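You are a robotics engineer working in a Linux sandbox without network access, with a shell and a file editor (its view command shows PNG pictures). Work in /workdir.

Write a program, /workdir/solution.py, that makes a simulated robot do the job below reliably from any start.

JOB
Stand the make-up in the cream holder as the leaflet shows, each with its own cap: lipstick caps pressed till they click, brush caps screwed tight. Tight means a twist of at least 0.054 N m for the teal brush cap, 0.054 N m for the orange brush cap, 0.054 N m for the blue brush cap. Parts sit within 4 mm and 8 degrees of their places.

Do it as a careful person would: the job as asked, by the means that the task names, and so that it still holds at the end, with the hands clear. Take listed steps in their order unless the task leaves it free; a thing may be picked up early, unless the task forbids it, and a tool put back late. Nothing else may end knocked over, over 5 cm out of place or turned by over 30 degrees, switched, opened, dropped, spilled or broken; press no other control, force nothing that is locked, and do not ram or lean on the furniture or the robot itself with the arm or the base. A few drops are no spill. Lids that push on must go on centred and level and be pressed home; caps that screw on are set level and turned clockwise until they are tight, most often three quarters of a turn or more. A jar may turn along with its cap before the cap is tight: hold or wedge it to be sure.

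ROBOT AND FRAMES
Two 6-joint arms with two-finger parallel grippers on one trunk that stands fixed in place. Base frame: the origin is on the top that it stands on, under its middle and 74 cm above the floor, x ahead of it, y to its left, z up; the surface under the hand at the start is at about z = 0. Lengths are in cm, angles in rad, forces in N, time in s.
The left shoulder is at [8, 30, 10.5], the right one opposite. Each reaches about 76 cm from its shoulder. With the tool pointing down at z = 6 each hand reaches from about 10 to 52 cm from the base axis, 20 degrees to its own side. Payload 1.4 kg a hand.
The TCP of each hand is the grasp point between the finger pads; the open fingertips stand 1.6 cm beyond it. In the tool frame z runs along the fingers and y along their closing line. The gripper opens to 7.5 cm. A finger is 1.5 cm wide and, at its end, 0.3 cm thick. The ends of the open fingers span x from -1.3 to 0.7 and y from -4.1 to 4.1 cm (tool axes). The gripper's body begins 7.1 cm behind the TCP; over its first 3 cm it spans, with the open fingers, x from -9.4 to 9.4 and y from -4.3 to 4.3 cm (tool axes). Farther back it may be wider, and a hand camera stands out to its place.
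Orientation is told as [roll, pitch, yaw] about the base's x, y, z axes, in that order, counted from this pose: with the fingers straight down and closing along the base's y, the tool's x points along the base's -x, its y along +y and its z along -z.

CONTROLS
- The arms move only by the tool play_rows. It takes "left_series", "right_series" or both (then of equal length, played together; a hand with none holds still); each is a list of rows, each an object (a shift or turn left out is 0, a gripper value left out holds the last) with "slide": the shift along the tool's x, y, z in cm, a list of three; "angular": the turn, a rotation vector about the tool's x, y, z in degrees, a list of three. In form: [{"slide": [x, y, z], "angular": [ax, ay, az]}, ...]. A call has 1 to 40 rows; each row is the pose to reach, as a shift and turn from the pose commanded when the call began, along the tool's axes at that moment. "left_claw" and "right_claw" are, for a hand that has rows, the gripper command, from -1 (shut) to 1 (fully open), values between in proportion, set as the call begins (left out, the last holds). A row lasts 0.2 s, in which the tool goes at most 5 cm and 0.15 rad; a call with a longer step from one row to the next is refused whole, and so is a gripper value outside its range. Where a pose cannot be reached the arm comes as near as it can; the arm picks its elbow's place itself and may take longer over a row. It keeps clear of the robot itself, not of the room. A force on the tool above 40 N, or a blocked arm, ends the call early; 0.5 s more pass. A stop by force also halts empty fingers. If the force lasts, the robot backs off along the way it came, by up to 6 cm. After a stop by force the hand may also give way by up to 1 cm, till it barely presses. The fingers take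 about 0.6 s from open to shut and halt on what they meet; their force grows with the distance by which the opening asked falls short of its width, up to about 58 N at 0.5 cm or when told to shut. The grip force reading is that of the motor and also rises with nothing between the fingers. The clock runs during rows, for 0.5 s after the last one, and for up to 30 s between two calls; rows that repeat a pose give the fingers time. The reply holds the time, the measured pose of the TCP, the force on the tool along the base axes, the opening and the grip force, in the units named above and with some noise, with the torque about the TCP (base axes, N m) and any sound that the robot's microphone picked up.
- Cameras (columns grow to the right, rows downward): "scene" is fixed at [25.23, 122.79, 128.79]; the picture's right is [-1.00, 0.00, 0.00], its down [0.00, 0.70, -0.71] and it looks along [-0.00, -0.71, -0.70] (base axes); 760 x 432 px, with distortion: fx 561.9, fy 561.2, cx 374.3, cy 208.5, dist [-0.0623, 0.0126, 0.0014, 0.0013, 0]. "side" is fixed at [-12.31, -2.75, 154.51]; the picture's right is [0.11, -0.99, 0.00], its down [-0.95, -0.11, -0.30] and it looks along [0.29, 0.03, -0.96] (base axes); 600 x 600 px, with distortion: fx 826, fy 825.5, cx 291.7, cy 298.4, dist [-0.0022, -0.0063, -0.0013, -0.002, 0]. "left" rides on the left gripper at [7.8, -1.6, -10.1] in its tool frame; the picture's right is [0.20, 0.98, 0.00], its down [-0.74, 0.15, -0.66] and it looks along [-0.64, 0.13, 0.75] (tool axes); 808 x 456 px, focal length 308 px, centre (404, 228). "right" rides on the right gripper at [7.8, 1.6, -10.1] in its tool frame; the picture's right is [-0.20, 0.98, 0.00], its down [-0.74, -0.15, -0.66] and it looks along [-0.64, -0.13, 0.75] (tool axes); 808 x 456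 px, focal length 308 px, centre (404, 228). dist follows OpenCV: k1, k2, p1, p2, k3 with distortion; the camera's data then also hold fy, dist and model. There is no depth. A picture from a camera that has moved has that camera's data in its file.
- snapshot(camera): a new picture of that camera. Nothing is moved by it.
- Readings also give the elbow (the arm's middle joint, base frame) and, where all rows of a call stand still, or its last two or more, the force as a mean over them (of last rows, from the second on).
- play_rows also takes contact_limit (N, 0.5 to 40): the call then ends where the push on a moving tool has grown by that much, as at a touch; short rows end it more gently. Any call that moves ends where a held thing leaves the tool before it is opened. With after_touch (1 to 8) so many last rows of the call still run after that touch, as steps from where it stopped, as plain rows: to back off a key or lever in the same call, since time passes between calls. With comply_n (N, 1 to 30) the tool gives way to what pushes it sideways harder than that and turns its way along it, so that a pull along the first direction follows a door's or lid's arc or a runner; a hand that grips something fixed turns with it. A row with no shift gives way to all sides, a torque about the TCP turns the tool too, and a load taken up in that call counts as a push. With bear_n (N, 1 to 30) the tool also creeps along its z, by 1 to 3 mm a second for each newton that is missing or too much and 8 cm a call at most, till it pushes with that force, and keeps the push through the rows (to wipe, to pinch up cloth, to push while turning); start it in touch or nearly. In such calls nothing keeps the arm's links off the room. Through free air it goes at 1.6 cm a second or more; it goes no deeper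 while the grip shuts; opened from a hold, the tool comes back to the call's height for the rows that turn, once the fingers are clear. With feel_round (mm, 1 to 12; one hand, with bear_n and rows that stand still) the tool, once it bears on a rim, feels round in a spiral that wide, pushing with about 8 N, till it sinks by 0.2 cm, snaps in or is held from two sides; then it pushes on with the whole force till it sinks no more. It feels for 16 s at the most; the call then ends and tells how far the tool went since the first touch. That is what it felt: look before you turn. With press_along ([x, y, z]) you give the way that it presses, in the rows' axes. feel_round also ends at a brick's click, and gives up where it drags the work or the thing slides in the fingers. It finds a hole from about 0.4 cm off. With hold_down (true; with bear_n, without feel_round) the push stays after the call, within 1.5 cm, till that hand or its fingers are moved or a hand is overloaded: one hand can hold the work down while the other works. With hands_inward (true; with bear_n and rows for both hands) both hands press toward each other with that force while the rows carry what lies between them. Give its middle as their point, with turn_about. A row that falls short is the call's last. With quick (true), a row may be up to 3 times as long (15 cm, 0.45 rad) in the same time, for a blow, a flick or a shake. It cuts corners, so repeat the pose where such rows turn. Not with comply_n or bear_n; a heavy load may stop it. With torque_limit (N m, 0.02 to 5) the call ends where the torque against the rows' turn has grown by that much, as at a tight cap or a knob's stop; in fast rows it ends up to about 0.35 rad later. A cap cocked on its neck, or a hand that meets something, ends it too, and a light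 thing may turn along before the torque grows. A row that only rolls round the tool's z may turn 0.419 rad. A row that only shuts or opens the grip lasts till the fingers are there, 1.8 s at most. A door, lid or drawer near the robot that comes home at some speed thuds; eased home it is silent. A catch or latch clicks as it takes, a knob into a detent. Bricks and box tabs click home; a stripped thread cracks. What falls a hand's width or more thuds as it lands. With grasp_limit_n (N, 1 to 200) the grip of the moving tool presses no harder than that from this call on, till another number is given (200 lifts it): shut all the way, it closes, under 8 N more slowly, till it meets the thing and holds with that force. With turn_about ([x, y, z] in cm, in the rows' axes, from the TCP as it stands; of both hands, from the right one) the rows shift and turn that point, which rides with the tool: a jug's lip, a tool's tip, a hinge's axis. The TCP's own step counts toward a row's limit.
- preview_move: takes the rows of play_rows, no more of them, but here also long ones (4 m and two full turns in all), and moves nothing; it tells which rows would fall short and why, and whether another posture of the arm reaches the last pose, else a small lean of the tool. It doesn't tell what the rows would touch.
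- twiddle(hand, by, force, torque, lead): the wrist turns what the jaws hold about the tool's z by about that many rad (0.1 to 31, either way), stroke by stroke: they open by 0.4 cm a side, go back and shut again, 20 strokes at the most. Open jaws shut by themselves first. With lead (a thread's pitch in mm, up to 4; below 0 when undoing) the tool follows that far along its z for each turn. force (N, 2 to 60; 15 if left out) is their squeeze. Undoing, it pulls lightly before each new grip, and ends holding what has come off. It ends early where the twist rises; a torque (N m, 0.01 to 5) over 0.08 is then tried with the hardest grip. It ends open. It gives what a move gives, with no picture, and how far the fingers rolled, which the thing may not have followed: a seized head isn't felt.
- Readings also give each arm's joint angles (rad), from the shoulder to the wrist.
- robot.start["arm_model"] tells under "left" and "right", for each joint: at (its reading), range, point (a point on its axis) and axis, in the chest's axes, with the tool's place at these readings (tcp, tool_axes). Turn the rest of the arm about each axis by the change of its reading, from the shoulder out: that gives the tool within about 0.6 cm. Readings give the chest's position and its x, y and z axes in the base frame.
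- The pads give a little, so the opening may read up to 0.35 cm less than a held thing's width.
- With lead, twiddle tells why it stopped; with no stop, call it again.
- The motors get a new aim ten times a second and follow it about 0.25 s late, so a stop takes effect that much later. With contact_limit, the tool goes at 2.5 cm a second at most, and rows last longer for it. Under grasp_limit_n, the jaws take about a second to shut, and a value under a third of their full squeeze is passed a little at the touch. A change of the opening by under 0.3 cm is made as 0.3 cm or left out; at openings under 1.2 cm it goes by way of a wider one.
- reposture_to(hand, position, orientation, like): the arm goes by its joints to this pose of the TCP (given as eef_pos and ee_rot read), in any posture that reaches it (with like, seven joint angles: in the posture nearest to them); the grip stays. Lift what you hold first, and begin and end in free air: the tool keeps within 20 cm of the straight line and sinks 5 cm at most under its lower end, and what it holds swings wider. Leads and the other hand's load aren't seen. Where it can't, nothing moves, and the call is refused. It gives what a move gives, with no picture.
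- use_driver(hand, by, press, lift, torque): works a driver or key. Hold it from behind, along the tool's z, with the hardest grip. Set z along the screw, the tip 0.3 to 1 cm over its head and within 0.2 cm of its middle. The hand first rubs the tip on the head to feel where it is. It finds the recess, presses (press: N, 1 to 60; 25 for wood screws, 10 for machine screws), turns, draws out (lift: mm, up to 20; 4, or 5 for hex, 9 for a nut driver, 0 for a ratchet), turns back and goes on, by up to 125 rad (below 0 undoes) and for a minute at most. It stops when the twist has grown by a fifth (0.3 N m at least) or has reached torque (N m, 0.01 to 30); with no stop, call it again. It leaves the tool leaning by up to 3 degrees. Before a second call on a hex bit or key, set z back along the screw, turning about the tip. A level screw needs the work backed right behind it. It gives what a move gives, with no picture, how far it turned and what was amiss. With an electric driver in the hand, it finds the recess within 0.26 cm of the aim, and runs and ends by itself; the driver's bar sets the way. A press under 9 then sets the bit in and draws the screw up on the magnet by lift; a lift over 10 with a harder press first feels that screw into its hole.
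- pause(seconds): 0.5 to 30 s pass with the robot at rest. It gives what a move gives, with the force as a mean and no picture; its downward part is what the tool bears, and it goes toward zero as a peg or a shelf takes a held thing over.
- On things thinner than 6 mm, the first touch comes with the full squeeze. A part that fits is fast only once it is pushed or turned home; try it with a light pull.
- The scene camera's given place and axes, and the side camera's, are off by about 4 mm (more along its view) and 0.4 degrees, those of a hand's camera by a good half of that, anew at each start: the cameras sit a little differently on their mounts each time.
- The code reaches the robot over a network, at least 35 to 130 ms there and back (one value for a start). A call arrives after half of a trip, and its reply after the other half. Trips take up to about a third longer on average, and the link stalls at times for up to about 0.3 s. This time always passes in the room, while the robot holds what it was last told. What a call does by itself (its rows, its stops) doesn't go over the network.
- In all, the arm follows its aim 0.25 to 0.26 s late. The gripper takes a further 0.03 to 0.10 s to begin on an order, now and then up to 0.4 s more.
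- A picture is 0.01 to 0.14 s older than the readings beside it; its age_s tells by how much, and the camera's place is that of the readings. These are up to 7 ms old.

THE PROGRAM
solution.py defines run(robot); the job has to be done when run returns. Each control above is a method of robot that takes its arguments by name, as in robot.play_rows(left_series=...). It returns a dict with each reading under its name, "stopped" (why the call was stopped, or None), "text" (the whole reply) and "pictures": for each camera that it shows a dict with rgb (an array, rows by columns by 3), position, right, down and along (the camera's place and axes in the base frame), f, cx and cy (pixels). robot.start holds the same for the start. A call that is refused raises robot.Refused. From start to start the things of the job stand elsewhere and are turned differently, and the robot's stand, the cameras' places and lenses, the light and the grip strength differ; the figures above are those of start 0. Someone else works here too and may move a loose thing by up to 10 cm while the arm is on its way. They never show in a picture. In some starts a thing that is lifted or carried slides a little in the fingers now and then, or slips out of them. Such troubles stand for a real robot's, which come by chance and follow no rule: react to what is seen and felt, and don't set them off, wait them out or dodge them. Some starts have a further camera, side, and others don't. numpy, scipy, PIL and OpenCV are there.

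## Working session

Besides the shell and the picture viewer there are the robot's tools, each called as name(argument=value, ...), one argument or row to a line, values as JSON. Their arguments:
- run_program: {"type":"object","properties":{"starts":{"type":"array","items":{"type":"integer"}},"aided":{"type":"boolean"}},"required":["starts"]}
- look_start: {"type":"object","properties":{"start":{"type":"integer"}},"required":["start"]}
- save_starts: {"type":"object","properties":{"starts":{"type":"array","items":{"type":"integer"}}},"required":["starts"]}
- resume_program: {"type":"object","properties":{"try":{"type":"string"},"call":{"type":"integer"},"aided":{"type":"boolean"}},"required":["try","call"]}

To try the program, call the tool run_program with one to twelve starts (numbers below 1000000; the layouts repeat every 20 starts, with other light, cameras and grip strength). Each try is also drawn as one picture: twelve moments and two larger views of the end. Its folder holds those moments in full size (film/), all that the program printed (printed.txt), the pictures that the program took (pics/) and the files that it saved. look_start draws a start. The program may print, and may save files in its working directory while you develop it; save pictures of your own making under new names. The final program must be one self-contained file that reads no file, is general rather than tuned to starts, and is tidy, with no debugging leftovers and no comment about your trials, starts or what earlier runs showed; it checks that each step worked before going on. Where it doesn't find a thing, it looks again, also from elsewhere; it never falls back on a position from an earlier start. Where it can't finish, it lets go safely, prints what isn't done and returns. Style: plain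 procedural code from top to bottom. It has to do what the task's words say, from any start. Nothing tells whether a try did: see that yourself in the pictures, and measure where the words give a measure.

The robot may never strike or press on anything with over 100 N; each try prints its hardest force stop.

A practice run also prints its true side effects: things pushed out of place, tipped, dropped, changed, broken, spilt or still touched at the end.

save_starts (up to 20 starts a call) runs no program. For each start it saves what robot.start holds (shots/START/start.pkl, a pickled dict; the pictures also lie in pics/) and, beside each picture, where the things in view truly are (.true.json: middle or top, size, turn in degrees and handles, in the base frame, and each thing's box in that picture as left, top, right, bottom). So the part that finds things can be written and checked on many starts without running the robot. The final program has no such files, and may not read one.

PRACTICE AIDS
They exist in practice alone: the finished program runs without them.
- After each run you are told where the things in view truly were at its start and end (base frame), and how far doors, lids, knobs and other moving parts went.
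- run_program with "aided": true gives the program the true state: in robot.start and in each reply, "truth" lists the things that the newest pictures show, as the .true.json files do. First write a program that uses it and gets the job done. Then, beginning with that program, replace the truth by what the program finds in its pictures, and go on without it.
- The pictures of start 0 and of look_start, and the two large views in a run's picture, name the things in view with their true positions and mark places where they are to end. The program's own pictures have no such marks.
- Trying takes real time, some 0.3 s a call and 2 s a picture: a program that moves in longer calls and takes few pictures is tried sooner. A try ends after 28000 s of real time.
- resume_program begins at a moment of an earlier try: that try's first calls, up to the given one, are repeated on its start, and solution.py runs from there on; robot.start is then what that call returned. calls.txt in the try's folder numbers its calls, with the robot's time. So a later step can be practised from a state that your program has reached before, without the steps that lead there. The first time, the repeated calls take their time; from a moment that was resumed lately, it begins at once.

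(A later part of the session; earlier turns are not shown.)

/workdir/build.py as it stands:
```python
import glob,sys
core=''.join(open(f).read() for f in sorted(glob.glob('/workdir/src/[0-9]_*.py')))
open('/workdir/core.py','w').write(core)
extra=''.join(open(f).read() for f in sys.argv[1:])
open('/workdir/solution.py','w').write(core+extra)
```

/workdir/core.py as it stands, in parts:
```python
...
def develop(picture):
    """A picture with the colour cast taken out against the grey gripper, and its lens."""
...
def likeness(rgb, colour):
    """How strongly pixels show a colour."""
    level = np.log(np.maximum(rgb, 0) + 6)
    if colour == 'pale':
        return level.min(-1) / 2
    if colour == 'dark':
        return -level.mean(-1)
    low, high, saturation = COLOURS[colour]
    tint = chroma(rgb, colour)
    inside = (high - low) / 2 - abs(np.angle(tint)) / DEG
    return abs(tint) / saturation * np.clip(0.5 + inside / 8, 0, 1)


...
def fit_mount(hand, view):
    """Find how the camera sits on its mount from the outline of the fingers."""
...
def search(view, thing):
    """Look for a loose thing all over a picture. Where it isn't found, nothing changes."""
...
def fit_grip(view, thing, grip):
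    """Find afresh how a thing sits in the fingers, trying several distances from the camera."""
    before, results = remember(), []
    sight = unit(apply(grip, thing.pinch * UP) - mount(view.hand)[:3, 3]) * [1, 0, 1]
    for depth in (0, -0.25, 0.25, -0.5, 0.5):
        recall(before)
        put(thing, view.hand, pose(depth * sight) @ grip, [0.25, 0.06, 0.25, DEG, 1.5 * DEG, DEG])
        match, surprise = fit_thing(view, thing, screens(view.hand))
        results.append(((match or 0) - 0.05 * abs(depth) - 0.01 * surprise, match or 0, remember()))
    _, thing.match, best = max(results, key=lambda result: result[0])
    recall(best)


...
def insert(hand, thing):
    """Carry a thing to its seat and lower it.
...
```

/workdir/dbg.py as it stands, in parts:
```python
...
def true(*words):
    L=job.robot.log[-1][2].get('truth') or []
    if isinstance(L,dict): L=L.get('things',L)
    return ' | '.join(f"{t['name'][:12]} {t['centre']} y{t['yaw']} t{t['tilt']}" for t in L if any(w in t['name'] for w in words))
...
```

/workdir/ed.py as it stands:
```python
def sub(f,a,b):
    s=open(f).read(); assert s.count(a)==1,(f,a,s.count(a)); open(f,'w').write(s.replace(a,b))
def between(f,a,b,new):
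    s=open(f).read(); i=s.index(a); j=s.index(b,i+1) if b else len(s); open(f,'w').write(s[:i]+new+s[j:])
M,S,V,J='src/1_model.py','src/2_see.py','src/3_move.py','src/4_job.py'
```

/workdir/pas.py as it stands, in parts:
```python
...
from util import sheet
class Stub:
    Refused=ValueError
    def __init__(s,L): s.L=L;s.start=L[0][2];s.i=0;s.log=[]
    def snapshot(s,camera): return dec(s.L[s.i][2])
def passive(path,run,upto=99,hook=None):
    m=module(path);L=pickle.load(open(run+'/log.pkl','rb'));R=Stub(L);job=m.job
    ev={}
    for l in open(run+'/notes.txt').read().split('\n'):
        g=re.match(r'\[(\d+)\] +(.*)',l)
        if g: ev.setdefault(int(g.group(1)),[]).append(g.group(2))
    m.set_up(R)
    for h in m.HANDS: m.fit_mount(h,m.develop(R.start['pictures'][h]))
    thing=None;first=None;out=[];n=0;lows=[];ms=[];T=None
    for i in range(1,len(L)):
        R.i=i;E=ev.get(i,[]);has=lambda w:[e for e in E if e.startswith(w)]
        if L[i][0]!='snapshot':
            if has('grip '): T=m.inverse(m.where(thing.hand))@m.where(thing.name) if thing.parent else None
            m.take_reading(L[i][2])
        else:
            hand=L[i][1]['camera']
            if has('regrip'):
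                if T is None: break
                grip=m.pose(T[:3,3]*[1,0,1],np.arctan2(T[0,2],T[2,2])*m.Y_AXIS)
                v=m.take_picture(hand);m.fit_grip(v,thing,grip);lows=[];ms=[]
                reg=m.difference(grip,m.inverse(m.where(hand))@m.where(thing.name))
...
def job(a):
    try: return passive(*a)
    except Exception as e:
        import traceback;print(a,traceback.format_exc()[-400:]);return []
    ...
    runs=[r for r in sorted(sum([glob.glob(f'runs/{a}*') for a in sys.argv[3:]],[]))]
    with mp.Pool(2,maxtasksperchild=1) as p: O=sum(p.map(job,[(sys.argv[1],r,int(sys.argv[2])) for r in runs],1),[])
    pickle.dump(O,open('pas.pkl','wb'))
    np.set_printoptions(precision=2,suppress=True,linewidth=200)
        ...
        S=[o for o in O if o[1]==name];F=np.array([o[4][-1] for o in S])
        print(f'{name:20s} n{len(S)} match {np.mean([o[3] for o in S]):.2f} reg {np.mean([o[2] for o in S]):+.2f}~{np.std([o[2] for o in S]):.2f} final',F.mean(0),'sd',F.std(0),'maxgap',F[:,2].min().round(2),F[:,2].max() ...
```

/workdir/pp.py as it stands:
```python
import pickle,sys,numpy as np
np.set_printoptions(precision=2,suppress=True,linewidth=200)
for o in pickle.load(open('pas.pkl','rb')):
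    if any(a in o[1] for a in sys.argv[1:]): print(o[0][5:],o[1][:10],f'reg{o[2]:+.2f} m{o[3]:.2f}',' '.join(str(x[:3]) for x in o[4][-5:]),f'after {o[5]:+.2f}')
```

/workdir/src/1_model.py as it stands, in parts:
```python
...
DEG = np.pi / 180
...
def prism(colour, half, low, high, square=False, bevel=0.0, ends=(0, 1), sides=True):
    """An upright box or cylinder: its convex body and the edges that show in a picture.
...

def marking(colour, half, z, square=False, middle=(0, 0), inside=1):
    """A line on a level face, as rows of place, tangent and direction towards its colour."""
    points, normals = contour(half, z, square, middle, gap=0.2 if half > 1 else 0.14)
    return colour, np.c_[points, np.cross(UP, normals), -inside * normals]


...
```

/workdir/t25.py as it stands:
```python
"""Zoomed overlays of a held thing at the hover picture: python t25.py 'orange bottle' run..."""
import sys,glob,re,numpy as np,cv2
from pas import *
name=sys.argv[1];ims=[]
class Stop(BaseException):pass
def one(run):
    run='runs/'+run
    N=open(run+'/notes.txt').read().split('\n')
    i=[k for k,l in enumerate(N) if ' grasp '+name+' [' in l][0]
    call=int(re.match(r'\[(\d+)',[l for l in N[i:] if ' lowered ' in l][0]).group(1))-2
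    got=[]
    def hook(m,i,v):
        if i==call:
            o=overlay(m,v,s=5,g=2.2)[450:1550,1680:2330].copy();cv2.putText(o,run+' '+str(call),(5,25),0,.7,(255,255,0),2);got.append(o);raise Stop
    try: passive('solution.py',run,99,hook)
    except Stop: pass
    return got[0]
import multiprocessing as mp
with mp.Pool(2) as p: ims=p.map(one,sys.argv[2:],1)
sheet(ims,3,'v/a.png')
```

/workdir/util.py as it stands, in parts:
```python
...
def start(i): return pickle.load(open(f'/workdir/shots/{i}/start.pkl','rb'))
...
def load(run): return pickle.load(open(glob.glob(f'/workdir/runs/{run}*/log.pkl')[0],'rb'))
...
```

View /workdir/v/a.png

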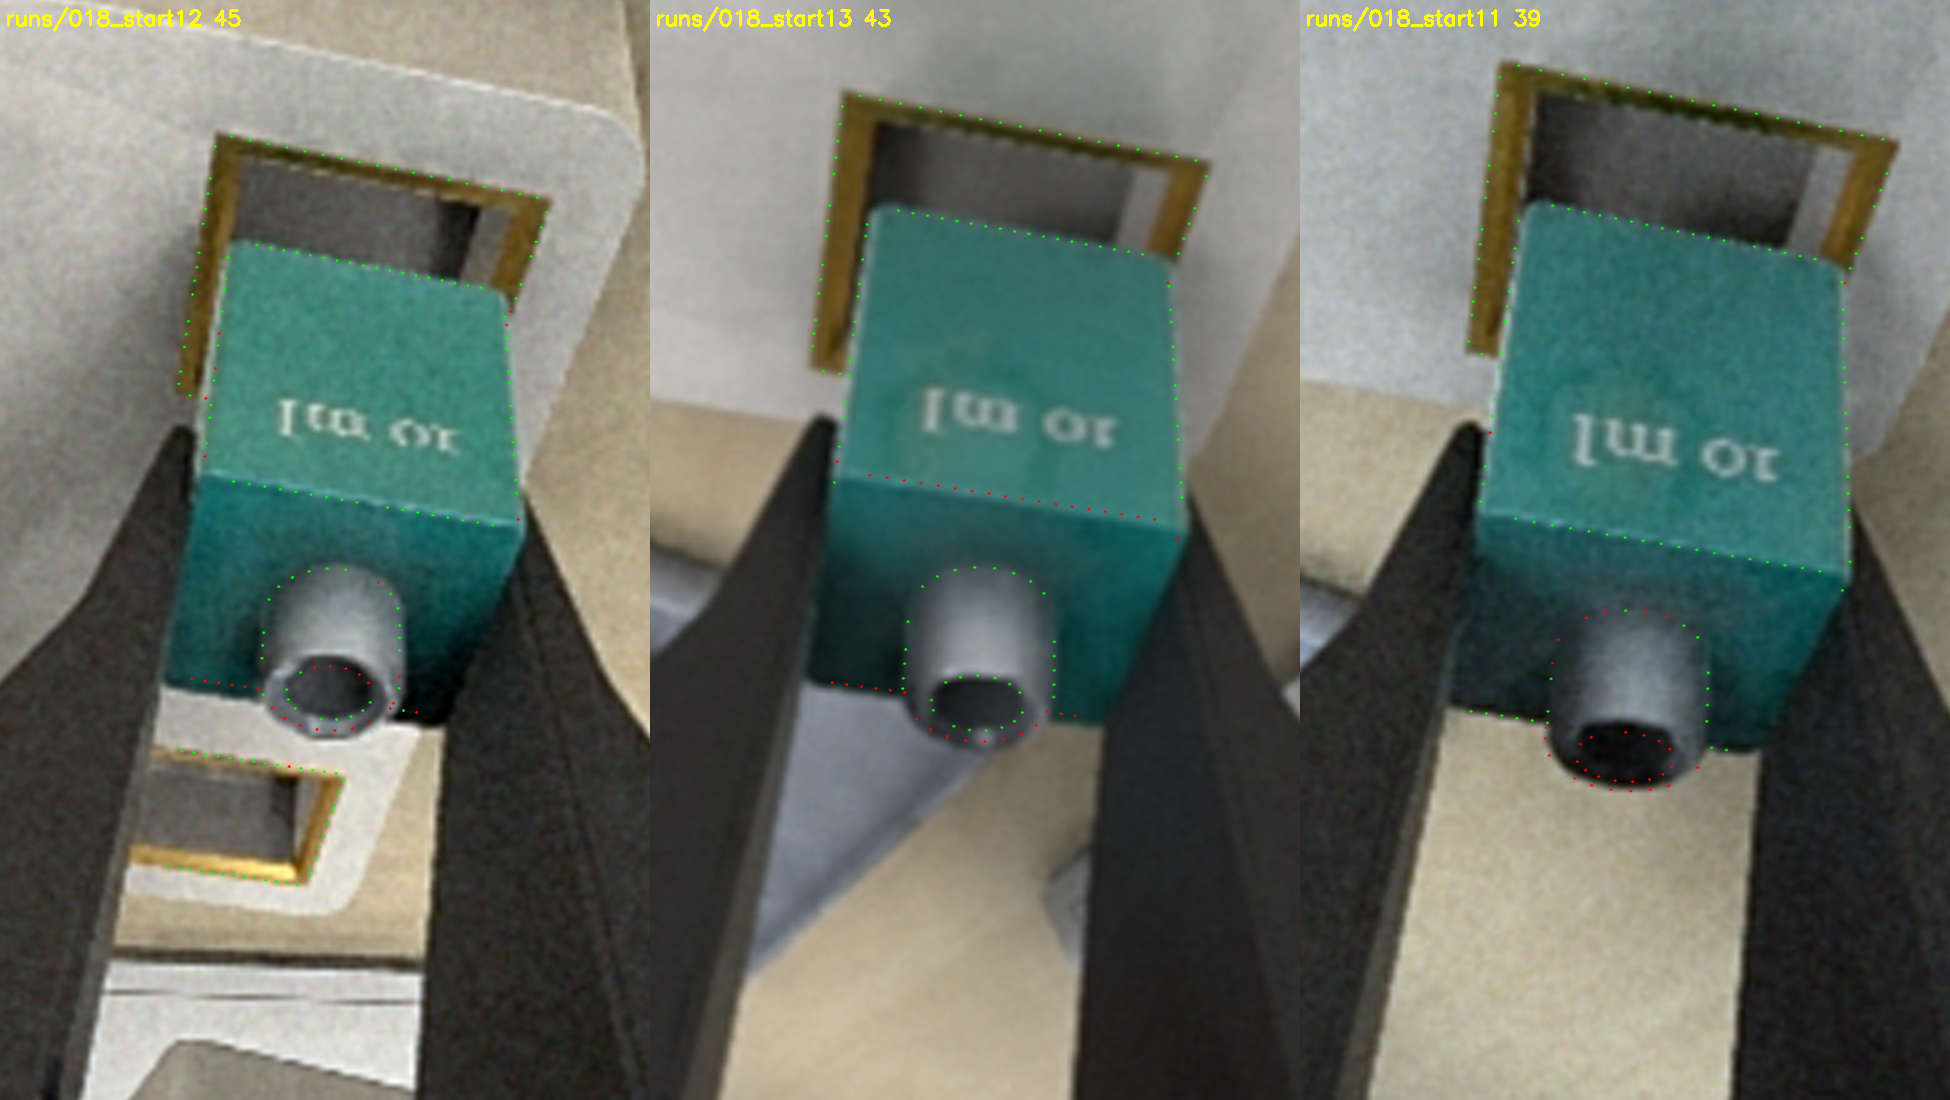

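```bash
cd /workdir && cat > solution.py <<'E'
import numpy as np, cv2
def rot(r):
    R=lambda v:cv2.Rodrigues(np.array(v,float))[0]
    return R([0,0,r[2]])@R([0,r[1],0])@R([r[0],0,0])@R([0,np.pi,0])
def run(robot):
    s=robot.start;print(s['left_eef_pos'],s['left_wrist_force'])
    down=rot(s['left_ee_rot']).T@[0,0,-1]
    r=robot.play_rows(left_series=[{}]*3,bear_n=7,feel_round=4,press_along=down.tolist())
    print(r['text']);print({k:v for k,v in r.items() if not k.startswith(('left','right','text','pictures','chest'))})
    robot.snapshot(camera='left')
E
```

```text
(no output)
```

resume_program(
  try="018_start8",
  call=99,
)

```text
start 8: the program ran to its end; ended at 154 s after 2 calls; force stops 0; side effects: makeup gloss orange is still touched; picture: runs/019_start8/film.png
truly, at the start (base frame, cm): cream make-up holder middle [26.2, -12.2, 1.5], turned 99.0 degrees; red lipstick middle [28.5, 3.9, 3.6], turned -87.0 degrees; pink lipstick middle [27.8, 14.6, 3.6], turned -87.0 degrees; purple lipstick middle [28.1, 9.3, 3.6], turned -87.0 degrees; teal nail varnish middle [37.1, 9.8, 2.6], turned -97.0 degrees; orange lip gloss middle [37.4, 4.4, 3.7], turned -85.0 degrees; blue nail varnish middle [36.8, 15.2, 2.6], turned -73.0 degrees; red lipstick cap middle [24.8, -34.2, 2.5], turned 87.0 degrees; purple lipstick cap middle [25.1, -28.8, 2.5], turned 87.0 degrees; teal brush cap middle [33.5, -40.0, 5.7], turned 87.0 degrees; orange brush cap middle [34.1, -29.3, 4.6], turned 87.0 degrees; blue brush cap middle [33.8, -34.7, 5.7], turned 87.0 degrees; grey cap tray middle [29.3, -34.4, 2.5], turned -93.0 degrees; purple pyjama t-shirt middle [29.3, 36.1, 3.0], its own corners (two of the hem, then the upper outer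 ends) [[38.6, 29.9, 0.6], [23.0, 27.4, 0.6], [27.1, 30.3, 1.9], [36.9, 39.2, 0.5]], the middle of its top edge [21.7, 37.9, 0.5], 22% lying open; white laundry basket middle [29.3, 34.2, 3.0], turned 0.0 degrees; blue make-up tray middle [32.6, 9.5, 0.7], turned -87.0 degrees
truly, at the end (base frame, cm): cream make-up holder middle [26.2, -12.2, 1.5], turned 99.0 degrees; red lipstick middle [28.5, 3.9, 3.6], turned -87.0 degrees; pink lipstick middle [27.8, 14.6, 3.6], turned -87.0 degrees; purple lipstick middle [28.1, 9.3, 3.6], turned -87.0 degrees; teal nail varnish middle [24.5, -18.0, 3.4], turned -171.0 degrees; orange lip gloss middle [23.5, -12.3, 6.3], turned -174.0 degrees; blue nail varnish middle [22.7, -7.3, 3.4], turned -82.0 degrees; red lipstick cap middle [24.8, -34.2, 2.5], turned 87.0 degrees; pink lipstick cap middle [24.5, -39.6, 2.5], turned 87.0 degrees; purple lipstick cap middle [25.1, -28.8, 2.5], turned 87.0 degrees; teal brush cap middle [33.5, -40.0, 5.7], turned 87.0 degrees; orange brush cap middle [34.1, -29.3, 4.6], turned 87.0 degrees; blue brush cap middle [33.8, -34.7, 5.7], turned 87.0 degrees; grey cap tray middle [29.3, -34.4, 2.5], turned -93.0 degrees; blue make-up tray middle [32.6, 9.5, 0.7], turned -87.0 degrees; folded pink t-shirt middle [27.8, -58.1, 3.1], turned -89.0 degrees
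[23.81, -12.65, 8.74] [0.0, -0.2, 7.6]
t: 153.7
left_eef_pos: [23.93, -12.55, 8.43]
left_ee_rot: [0.031, -0.362, -1.487]
left_wrist_force: [-2.7, 1.2, 8.1]
left_mean force: [-0.29, -1.23, 8.04]
left_torque: [-0.02, 0.01, -0.05]
left_gripper_width: 1.85
left_gripper_force: 16.8
left_joint angles: [1.171, 0.583, 0.0, 1.23, 0.974, 1.492, -0.295]
left_elbow: [12.39, 14.79, 32.51]
right_eef_pos: [24.36, -30.07, 16.02]
right_ee_rot: [-0.024, -0.019, 0.016]
right_wrist_force: [-0.3, 0.3, -0.2]
right_mean force: [-0.57, 0.14, -0.56]
right_torque: [0.0, 0.02, 0.0]
right_gripper_width: 7.49
right_gripper_force: 0.1
right_joint angles: [0.017, -0.178, 0.0, 1.843, 1.457, 1.595, 0.002]
right_elbow: [3.31, -30.01, 36.5]
left joints allow a turn about the tool's z of: [1.745, -2.443]
the left tool went since the first touch: [0.08, -0.01, -0.19]
chest position: [0.0, 0.01, 10.47]
chest axes: [[1.0, 0.0, 0.0001], [0.0, 1.0, 0.0], [-0.0001, 0.0, 1.0]]
{'stopped': None, 't': 153.7, 'the left tool went since the first touch': [0.08, -0.01, -0.19]}
```

```bash
cd /workdir && python - <<'E'
import json,glob
f=sorted(glob.glob('shots/8/pics/*left*.true.json')+glob.glob('shots/8/*left*.true.json'))[0]
d=json.load(open(f));print(f,str(d)[:900])
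E
for r in runs/0*; do python - "$r" <<'E'
import sys,pickle,os
p=sys.argv[1]+'/log.pkl'
if os.path.exists(p) and int(sys.argv[1][5:8])<13:
    L=pickle.load(open(p,'rb'));print(sys.argv[1],len(L),'truth' in L[0][2])
E
done
```

```text
shots/8/pics/000_left.true.json {'time_s': 0.0, 'things': [{'name': 'cream make-up holder', 'centre': [26.2, -12.2, 1.5], 'size': [16.5, 10.5, 3.0], 'yaw': 99.0, 'tilt': 0, 'foot_top_z': [0.0, 3.0]}, {'name': 'red lipstick', 'centre': [28.5, 3.9, 3.6], 'size': [2.0, 2.0, 6.3], 'yaw': -87.0, 'tilt': 0, 'foot_top_z': [0.4, 6.7]}, {'name': 'pink lipstick', 'centre': [27.8, 14.6, 3.6], 'size': [2.0, 2.0, 6.3], 'yaw': -87.0, 'tilt': 0, 'foot_top_z': [0.4, 6.7]}, {'name': 'purple lipstick', 'centre': [28.1, 9.3, 3.6], 'size': [2.0, 2.0, 6.3], 'yaw': -87.0, 'tilt': 0, 'foot_top_z': [0.4, 6.7]}, {'name': 'teal nail varnish', 'centre': [37.1, 9.8, 2.6], 'size': [2.8, 2.8, 4.4], 'yaw': -97.0, 'tilt': 0, 'foot_top_z': [0.4, 4.8], 'box': [0, 0, 110, 36]}, {'name': 'orange lip gloss', 'centre': [37.4, 4.4, 3.7], 'size': [1.9, 1.9, 6.6], 'yaw': -85.0, 'tilt': 0, 'foot_top_z': [0.4, 7.0]}, {'name': 'blue nail varnish', 'centre': [36.
runs/004_start0 44 True
runs/005_start4 155 True
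runs/005_start5 155 True
runs/005_start6 155 True
runs/005_start9 155 True
runs/006_start4 245 False
runs/006_start6 245 False
runs/008_start4 106 False
runs/009_start4 268 False
runs/010_start4 438 True
runs/011_start4 36 True
runs/012_start4 610 True
```

```bash
cd /workdir && python build.py dbg.py && mkdir -p cache && python - <<'E'
from ed import *
P='pas.py'
sub(P,"def passive(path,run,upto=99,hook=None):","def passive(path,run,upto=99,hook=None,frm=None):")
sub(P,"""    for h in m.HANDS: m.fit_mount(h,m.develop(R.start['pictures'][h]))
    thing=None;first=None;out=[];n=0;lows=[];ms=[];T=None
    for i in range(1,len(L)):
""","""    thing=None;first=None;out=[];n=0;lows=[];ms=[];T=None;i0=1
    KT=('parent','anchor','last','sightings','done','match');KA=('angles','read','opening','slack','seen_at','sent')
    if frm:
        i0,job.state,job.cover,ts,As=pickle.load(open(f'cache/{run[5:]}_{frm}.pkl','rb'));thing=job.things[frm]
        for t,v in zip(job.things.values(),ts):
            vars(t).update(v)
            if t.parent=='base' and t.name not in(frm,'holder'): t.parent=None
        for t,v in zip(job.arms.values(),As): vars(t).update(v)
    else:
        for h in m.HANDS: m.fit_mount(h,m.develop(R.start['pictures'][h]))
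    for i in range(i0,len(L)):
""")
sub(P,"""            if has('grip '): T=""","""            if has('grip ') and not frm and SAVE:
                pickle.dump((i,job.state,job.cover,[{k:getattr(t,k) for k in KT} for t in job.things.values()],[{k:getattr(t,k) for k in KA} for t in job.arms.values()]),open(f'cache/{run[5:]}_{thing.name}.pkl','wb'))
            if has('grip '): T=""")
sub(P,"class Stub:","SAVE='save' in sys.argv\nclass Stub:")
between(P,"    with mp.Pool(2,maxtasks","    pickle.dump(O","""    if sys.argv[2].isdigit(): jobs=[(sys.argv[1],r,int(sys.argv[2])) for r in runs]
    else: jobs=[(sys.argv[1],r,1,None,f.split('_')[-1][:-4]) for r in runs for f in sorted(glob.glob(f'cache/{r[5:]}_*')) if re.search(sys.argv[2],f)]
    with mp.Pool(2,maxtasksperchild=6) as p: O=sum(p.map(job,jobs,1),[])
""")
E
export OMP_NUM_THREADS=1 OPENBLAS_NUM_THREADS=1; time python pas.py solution.py 12 018 017_start3 017_start4 017_start5 017_start6 017_start9 017_start10 016_start1 016_start2 016_start7 save
```

```text
Still running in the background as job /tmp/bash_jobs.1000/d057dd538163 (pid 5636).
```

```bash
cat /tmp/bash_jobs.1000/d057dd538163/stdout; ls /workdir/cache | wc -l
```

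```text
The teal bottle has been moved.
teal bottle          n18 match 0.70 reg -0.12~0.17 final [ 0.1  -0.   -0.05 -0.   -0.4 ] sd [0.16 0.05 0.21 0.04 0.37] maxgap -0.3 0.45
blue bottle          n18 match 0.71 reg -0.14~0.19 final [ 0.11  0.01 -0.07 -0.   -0.35] sd [0.11 0.05 0.11 0.04 0.38] maxgap -0.23 0.29
orange bottle        n18 match 0.72 reg +0.06~0.14 final [ 0.14  0.01 -0.01  0.02  0.18] sd [0.12 0.03 0.28 0.03 0.58] maxgap -0.29 0.83
teal brush cap       n18 match 0.75 reg -0.18~0.10 final [-0.   -0.01  0.   -0.    0.  ] sd [0.05 0.02 0.05 0.01 0.  ] maxgap -0.13 0.09
blue brush cap       n18 match 0.79 reg -0.20~0.11 final [-0.03 -0.    0.04 -0.    0.  ] sd [0.04 0.03 0.04 0.01 0.  ] maxgap -0.02 0.12
orange brush cap     n18 match 0.95 reg -0.16~0.10 final [-0.15  0.04 -0.05  0.01  0.24] sd [0.22 0.05 0.66 0.05 0.99] maxgap -2.75 0.22
red lipstick         n18 match 0.88 reg +0.04~0.09 final [ 0.21  0.03 -0.13  0.01 -0.  ] sd [0.08 0.02 0.1  0.02 0.02] maxgap -0.32 0.14
pink lipstick        n18 match 0.85 reg +0.18~0.13 final [ 0.12 -0.   -0.02 -0.01  0.01] sd [0.08 0.02 0.08 0.02 0.02] maxgap -0.13 0.17
purple lipstick      n18 match 0.83 reg +0.09~0.17 final [ 0.15  0.01 -0.05  0.    0.03] sd [0.06 0.02 0.08 0.02 0.02] maxgap -0.13 0.19
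red lipstick cap     n18 match 0.93 reg +0.00~0.10 final [ 0.   -0.03 -0.19 -0.01  0.01] sd [0.03 0.02 0.04 0.02 0.01] maxgap -0.31 -0.13
pink lipstick cap    n18 match 0.93 reg -0.06~0.05 final [-0.    0.   -0.15  0.    0.01] sd [0.03 0.03 0.03 0.01 0.01] maxgap -0.21 -0.11
purple lipstick cap  n18 match 0.94 reg -0.10~0.08 final [-0.01  0.   -0.15  0.    0.01] sd [0.05 0.03 0.1  0.01 0.  ] maxgap -0.53 -0.04
216
```

```bash
cd /workdir && cat > var.py <<'E'
import subprocess,os,sys
def variant(title,pattern,*subs,runs='016 017 018'):
    s=open('/workdir/solution.py').read()
    for a,b in subs:
        assert s.count(a)>=1,a
        s=s.replace(a,b)
    open('/workdir/variant.py','w').write(s)
    print('==',title,flush=True)
    subprocess.run(f'OMP_NUM_THREADS=1 OPENBLAS_NUM_THREADS=1 python pas.py variant.py "{pattern}" {runs}',shell=True)
E
sed -i "s/F.mean(0),'sd',F.std(0),'maxgap',F\[:,2\].min().round(2),F\[:,2\].max().round(2))/np.median(F,0),'mad',1.48*np.median(abs(F-np.median(F,0)),0)[:3],'sd',F.std(0)[:3],'x',F[:,0].min().round(2),F[:,0].max().round(2))/" pas.py
cat > v1.py <<'E'
from var import *
N=("prism('pale', 0.62","prism(None, 0.62");H=("marks=[marking('pale', 0.38, shoulder + 1, inside=-1)]","marks=[]")
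F=("""        valid[own] &= rise > 0.07
        worth[own] *= np.sqrt(rise.clip(0, 0.5))""","""        valid[own] &= (rise > 0.07) | (middle[own] > 15)
        worth[own] *= np.sqrt(rise.clip(0.03, 0.5))""")
variant('base','bottle')
variant('no hole','bottle',H)
variant('neck none, no hole','bottle',N,H)
variant('fallback','bottle',F)
variant('fallback neck none no hole','bottle',F,N,H)
E
time python v1.py
```

```text
== base
blue bottle          n18 match 0.70 reg -0.13~0.19 final [ 0.1  -0.01 -0.08 -0.01 -0.23] mad [0.11 0.04 0.07] sd [0.11 0.05 0.11] x -0.13 0.35
orange bottle        n18 match 0.72 reg +0.06~0.14 final [ 0.17  0.01 -0.11  0.03  0.09] mad [0.17 0.03 0.2 ] sd [0.12 0.03 0.28] x -0.04 0.3
teal bottle          n18 match 0.70 reg -0.12~0.17 final [ 0.11  0.01 -0.12 -0.01 -0.48] mad [0.13 0.05 0.12] sd [0.16 0.05 0.22] x -0.27 0.31
== no hole
blue bottle          n18 match 0.79 reg -0.23~0.15 final [-0.02 -0.04  0.03 -0.05 -0.68] mad [0.04 0.05 0.07] sd [0.06 0.05 0.09] x -0.09 0.17
orange bottle        n18 match 0.74 reg +0.05~0.20 final [ 0.07  0.   -0.08  0.01 -0.2 ] mad [0.18 0.05 0.15] sd [0.16 0.06 0.38] x -0.18 0.39
teal bottle          n18 match 0.77 reg -0.26~0.09 final [ 0.01 -0.06  0.02 -0.06 -0.87] mad [0.06 0.04 0.08] sd [0.07 0.04 0.12] x -0.21 0.09
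== neck none, no hole
blue bottle          n18 match 0.85 reg -0.25~0.12 final [ 0.01 -0.04  0.02 -0.06 -0.79] mad [0.08 0.04 0.06] sd [0.06 0.04 0.07] x -0.08 0.12
orange bottle        n18 match 0.82 reg -0.12~0.12 final [ 0.02 -0.04  0.01 -0.02 -0.49] mad [0.07 0.05 0.16] sd [0.09 0.04 0.26] x -0.16 0.25
teal bottle          n18 match 0.84 reg -0.25~0.08 final [ 0.01 -0.06  0.02 -0.06 -0.82] mad [0.05 0.03 0.06] sd [0.05 0.04 0.11] x -0.12 0.11
== fallback
blue bottle          n18 match 0.74 reg -0.22~0.15 final [ 0.03 -0.01 -0.06 -0.02 -0.43] mad [0.07 0.04 0.1 ] sd [0.09 0.05 0.11] x -0.04 0.29
orange bottle        n18 match 0.74 reg +0.03~0.17 final [ 0.1   0.01 -0.08  0.03 -0.06] mad [0.15 0.04 0.19] sd [0.12 0.05 0.26] x -0.01 0.44
teal bottle          n18 match 0.73 reg -0.14~0.15 final [ 0.07  0.01 -0.11 -0.02 -0.52] mad [0.15 0.06 0.15] sd [0.14 0.05 0.18] x -0.17 0.33
== fallback neck none no hole
blue bottle          n18 match 0.85 reg -0.26~0.12 final [ 0.   -0.04  0.02 -0.06 -0.82] mad [0.07 0.04 0.07] sd [0.06 0.04 0.07] x -0.09 0.1
orange bottle        n18 match 0.83 reg -0.12~0.12 final [ 0.02 -0.03  0.02 -0.02 -0.45] mad [0.08 0.06 0.18] sd [0.08 0.04 0.3 ] x -0.17 0.21
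teal bottle          n18 match 0.85 reg -0.25~0.08 final [ 0.01 -0.06  0.03 -0.06 -0.99] mad [0.05 0.03 0.05] sd [0.06 0.04 0.11] x -0.13 0.12
real	7m47.928s
user	12m2.411s
sys	0m56.639s
```

```bash
cd /workdir && python - <<'E'
from ed import *
sub(M,"prism('pale', 0.62","prism(None, 0.62")
sub(M,"marks=[marking('pale', 0.38, shoulder + 1, inside=-1)]","marks=[]")
sub(M,"def marking(colour, half, z, square=False, middle=(0, 0), inside=1):","def marking(colour, half, z, square=False, middle=(0, 0)):")
sub(M,"-inside * normals]","-normals]")
sub(S,"""    level = np.log(np.maximum(rgb, 0) + 6)
    if colour == 'pale':
        return level.min(-1) / 2
    if colour == 'dark':
        return -level.mean(-1)
""","""    if colour == 'dark':
        return -np.log(np.maximum(rgb, 0) + 6).mean(-1)
""")
sub(S,"[0.25, 0.06, 0.25, DEG, 1.5 * DEG, DEG])","[0.25, 0.03, 0.25, 0.5 * DEG, 1.5 * DEG, 0.3 * DEG])")
E
python build.py dbg.py; python - <<'E'
import sys;sys.path.insert(0,'/workdir')
from var import *
os.chdir('/workdir');variant('tight','bottle')
E
python pp.py orange; export OMP_NUM_THREADS=1; python t25.py "orange bottle" 018_start12 018_start8 018_start14
```

```text
== tight
blue bottle          n18 match 0.84 reg -0.25~0.12 final [ 0.01 -0.02  0.02 -0.03 -0.2 ] mad [0.08 0.04 0.06] sd [0.06 0.04 0.06] x -0.08 0.12
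orange bottle        n18 match 0.83 reg -0.14~0.10 final [ 0.01 -0.03  0.02 -0.02 -0.11] mad [0.08 0.05 0.13] sd [0.09 0.04 0.25] x -0.17 0.26
teal bottle          n18 match 0.84 reg -0.22~0.06 final [ 0.03 -0.03 -0.01 -0.03 -0.26] mad [0.04 0.04 0.07] sd [0.06 0.04 0.12] x -0.13 0.17
016_start1 orange bot reg+0.01 m0.74 [-0.16  0.02  0.85] [-0.17 -0.08  0.28] after -0.37
016_start2 orange bot reg-0.16 m0.85 [-0.11 -0.13  1.69] [ 0.   -0.09  0.12] [ 0.02 -0.08  0.02] after -0.02
016_start7 orange bot reg-0.13 m0.83 [-0.06  0.01  0.78] [-0.03 -0.   -0.07] after -0.29
017_start10 orange bot reg-0.34 m0.85 [-0.08 -0.15  1.67] [ 0.03 -0.06  0.35] after -0.04
017_start3 orange bot reg-0.17 m0.80 [-0.26 -0.21  1.7 ] [-0.25 -0.19  1.72] [-0.14 -0.08  1.69] [0.06 0.02 0.87] [ 0.11  0.03 -0.12] after -0.04
017_start4 orange bot reg-0.17 m0.85 [-0.07 -0.05  1.35] [-0.07 -0.04  0.02] [-0.06 -0.04  0.01] after -0.05
017_start5 orange bot reg-0.26 m0.87 [0.04 0.01 1.31] [-0.03 -0.03 -0.07] after -0.30
017_start6 orange bot reg-0.05 m0.81 [-0.   -0.06  1.55] [-0.02  0.03  0.29] [-0.02  0.01 -0.08] after -0.05
017_start9 orange bot reg-0.22 m0.81 [-0.06 -0.04  1.48] [-0.03  0.01  0.11] [-0.   -0.   -0.04] after -0.04
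018_start11 orange bot reg-0.20 m0.84 [ 0.04 -0.04  0.62] [-0.   -0.04  0.98] [ 0.04 -0.04  0.6 ] [-0.02 -0.02  1.15] [ 0.05 -0.05  0.34] after -0.05
018_start12 orange bot reg-0.09 m0.86 [-0.33 -0.12  1.82] [-0.28 -0.16  1.82] [-0.02 -0.06  1.06] [ 0.06 -0.07  0.28] after +0.05
018_start13 orange bot reg-0.07 m0.72 [-0.05 -0.11  1.67] [0.13 0.02 1.3 ] [0.2  0.03 0.49] [0.24 0.   1.26] [0.26 0.02 0.1 ] after -0.22
018_start14 orange bot reg+0.03 m0.86 [-0.05 -0.16  1.61] [0.08 0.02 0.64] after -0.01
018_start15 orange bot reg-0.18 m0.87 [-0.08  0.02  1.24] [-0.07  0.02 -0.04] after -0.06
018_start16 orange bot reg-0.05 m0.85 [-0.04 -0.06  0.87] [-0.07 -0.02 -0.04] after -0.08
018_start17 orange bot reg-0.22 m0.85 [-0.09 -0.01  1.24] [-0.07 -0.06 -0.04] after -0.09
018_start18 orange bot reg-0.05 m0.87 [-0.29 -0.03  1.83] [-0.25 -0.02  1.83] [-0.04 -0.05  1.28] [ 0.02 -0.05  0.07] after -0.03
018_start8 orange bot reg-0.17 m0.79 [1.05 0.4  1.32] [1.02 0.01 1.31] [-0.2  -0.07  2.07] [ 0.02 -0.    0.89] [0.06 0.   0.73] after +0.03
```

View /workdir/v/a.png

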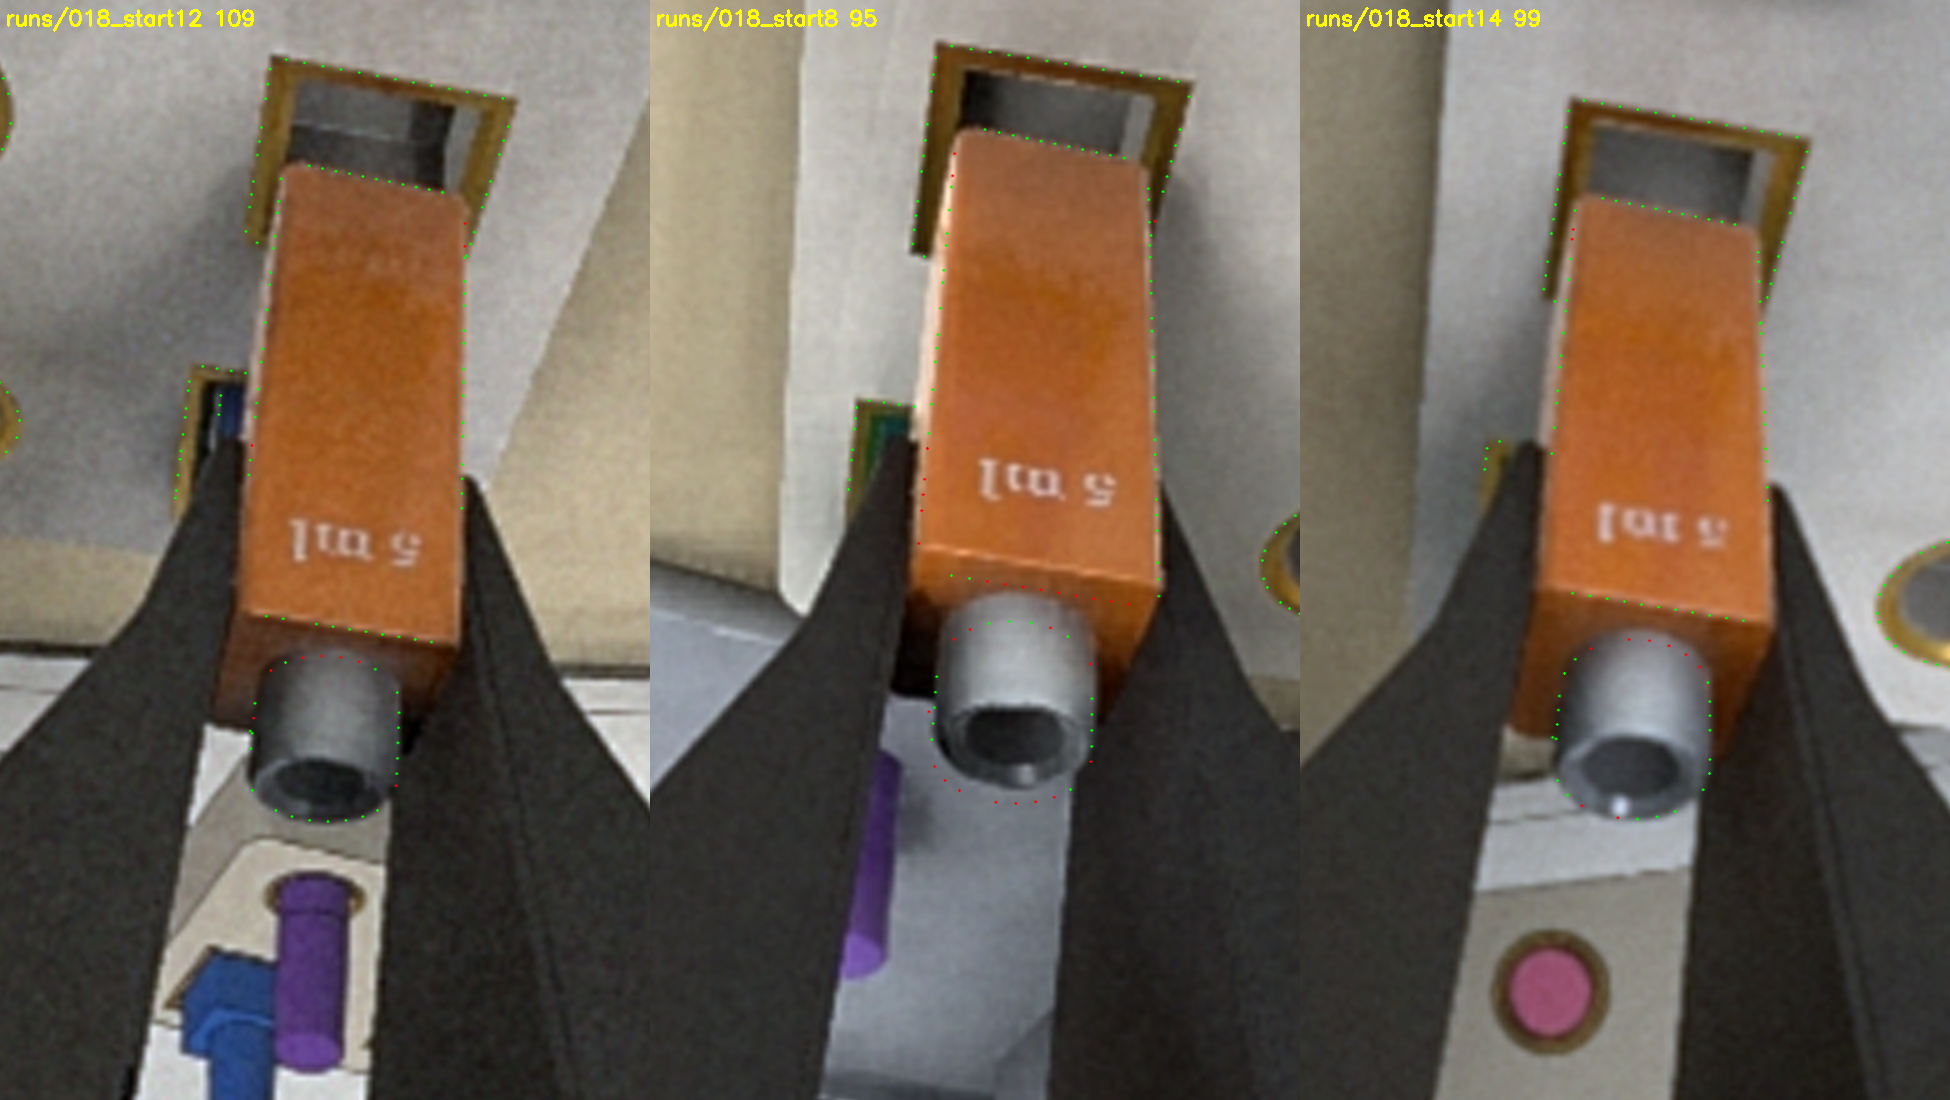

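```bash
cd /workdir && awk '/grasp orange brush/{f=1} f{print; n++} n>44{exit}' runs/018_start13/notes.txt | grep -v "look r.*orbru:[0-9.]*$" | sed -E 's/ (tebot|tebru|blbot|blbru|relip|pilip|pulip|relid|pilid|pulid):[0-9.]+//g' | cut -c1-150
```

```text
[349] grasp orange brush cap [ 0.1 17.4 12. ]
[353] steer [-0.05 -0.16 -0.11] 0.7
[355] steer [ 0.01  0.06 -0.27] 0.6
[356] grip F[-0.5, 0.2, 0.1] M[0.03, 0.01, -0.01] w1.78 g16.9
[357] regrip 1.0 [-0.08  0.02 -0.33]
[361]    look r [-0.02  0.06 -0.06] [-0. -0. -0.] hohol:0.93 orbot:0.76 orbru:1.00
[363]    look r [-0.03 -0.01 -0.01] [-0.   0.   0.1] hohol:0.93 orbot:0.75 orbru:1.00
[363] steer [ 0.05 -0.03 -0.08] 0.4
[365]    look r [-0.04 -0.01  0.01] [ 0. -0.  0.] hohol:0.94 orbot:0.73 orbru:1.00
[365] lowered 4.27 [-0.1  -0.18  4.11] lean 2.4 F[0.6, 0.7, 0.2] M[-0.01, 0.0, -0.01] w1.78 g17.2
[367]    look r [-0.01  0.   -0.02] [-0. -0.  0.] hohol:0.96 orbot:0.67 orbru:1.00
[367] lowered 2.51 [-0.07 -0.17  2.64] lean 2.0 F[1.5, 1.6, 0.6] M[-0.02, -0.01, -0.02] w1.78 g16.7
[369]    look r [ 0.07 -0.06  0.01] [ 0.  -0.1 -0.1] hohol:0.94 orbot:0.77 orbru:1.00
[369] lowered 1.04 [0.09 0.07 1.3 ] lean 1.7 F[0.8, 0.1, 1.1] M[0.0, -0.01, 0.01] w1.78 g16.9
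[371]    look r [-0.04  0.01  0.02] [0.1 0.  0. ] hohol:0.95 orbot:0.70 orbru:0.81
[371] lowered -0.3 [0.5  0.08 0.52] lean 3.4 F[0.3, -0.4, 2.7] M[-0.03, -0.02, 0.01] w1.78 g16.1
[373]    look r [-0.01  0.02 -0.01] [0.1 0.  0. ] hohol:0.87 orbot:0.00 orbru:0.61
[373] steer [ 0.39  0.15 -0.69] 0.5
[375]    look r [ 0.03 -0.   -0.03] [-0.  -0.1  0. ] hohol:0.90 orbot:0.00 orbru:0.50
[375] steer [ 0.11 -0.03  0.23] 0.3
[377]    look r [ 0.05 -0.05  0.02] [ 0.1 -0.1 -0.1] hohol:0.88 orbot:0.00 orbru:0.57
[377] steer [ 0.01  0.05 -0.07] 0.2
[379]    look r [-0.02 -0.01 -0.03] [-0.   0.   0.1] hohol:0.87 orbot:0.00 orbru:0.46
[379] lowered 4.26 [ 0.2  -0.11  4.08] lean 3.3 F[-2.2, 0.0, -1.1] M[-0.05, 0.0, -0.05] w1.78 g16.5
[381]    look r [-0.05  0.03 -0.01] [0.  0.  0.1] hohol:0.93 orbot:0.00 orbru:0.48
[381] lowered 2.48 [ 0.09 -0.23  2.69] lean 3.2 F[-0.3, 0.0, -1.6] M[-0.01, 0.07, 0.03] w1.78 g16.4
[383]    look r [ 0.01 -0.    0.04] [ 0.1 -0.  -0.1] hohol:0.95 orbot:0.00 orbru:0.52
[383] lowered 1.09 [ 0.17 -0.19  2.33] lean 4.1 F[0.0, 0.9, 7.0] M[-0.04, -0.02, 0.0] w1.78 g17.0
[385]    look r [ 0.01 -0.02 -0.02] [-0. -0. -0.] hohol:0.88 orbot:0.00 orbru:0.48
[385] steer [0.56 0.05 0.82] 4.7
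[387]    look r [-0.05  0.1  -0.02] [0.1 0.  0.2] hohol:0.87 orbot:0.00 orbru:0.54
[387] steer [0.08 0.19 0.24] 1.6
[389]    look r [-0.   -0.05 -0.01] [-0.   0.1 -0.1] hohol:0.88 orbot:0.00 orbru:0.54
[389] steer [ 0.04  0.03 -0.09] 0.6
[391]    look r [ 0.02 -0.01  0.  ] [-0. -0.  0.] hohol:0.92 orbot:0.00 orbru:0.58
[391] lowered 4.28 [ 0.16 -0.05  4.15] lean 2.4 F[1.1, 0.7, 0.0] M[0.02, 0.0, 0.02] w1.78 g16.4
[393]    look r [ 0.01 -0.03 -0.  ] [ 0.  0. -0.] hohol:0.94 orbot:0.00 orbru:0.57
[393] lowered 2.55 [-0.05  0.04  2.69] lean 2.9 F[0.8, 0.7, -0.1] M[-0.01, 0.02, 0.04] w1.78 g16.2
[395]    look r [0.02 0.   0.03] [-0.  -0.1  0. ] hohol:0.94 orbot:0.00 orbru:0.63
[395] lowered 1.09 [0.29 0.14 2.32] lean 4.0 F[2.2, -0.1, 4.7] M[-0.05, 0.06, 0.02] w1.78 g17.5
[397]    look r [ 0.02 -0.02 -0.  ] [ 0.1  0.  -0.1] hohol:0.90 orbot:0.00 orbru:0.64
```

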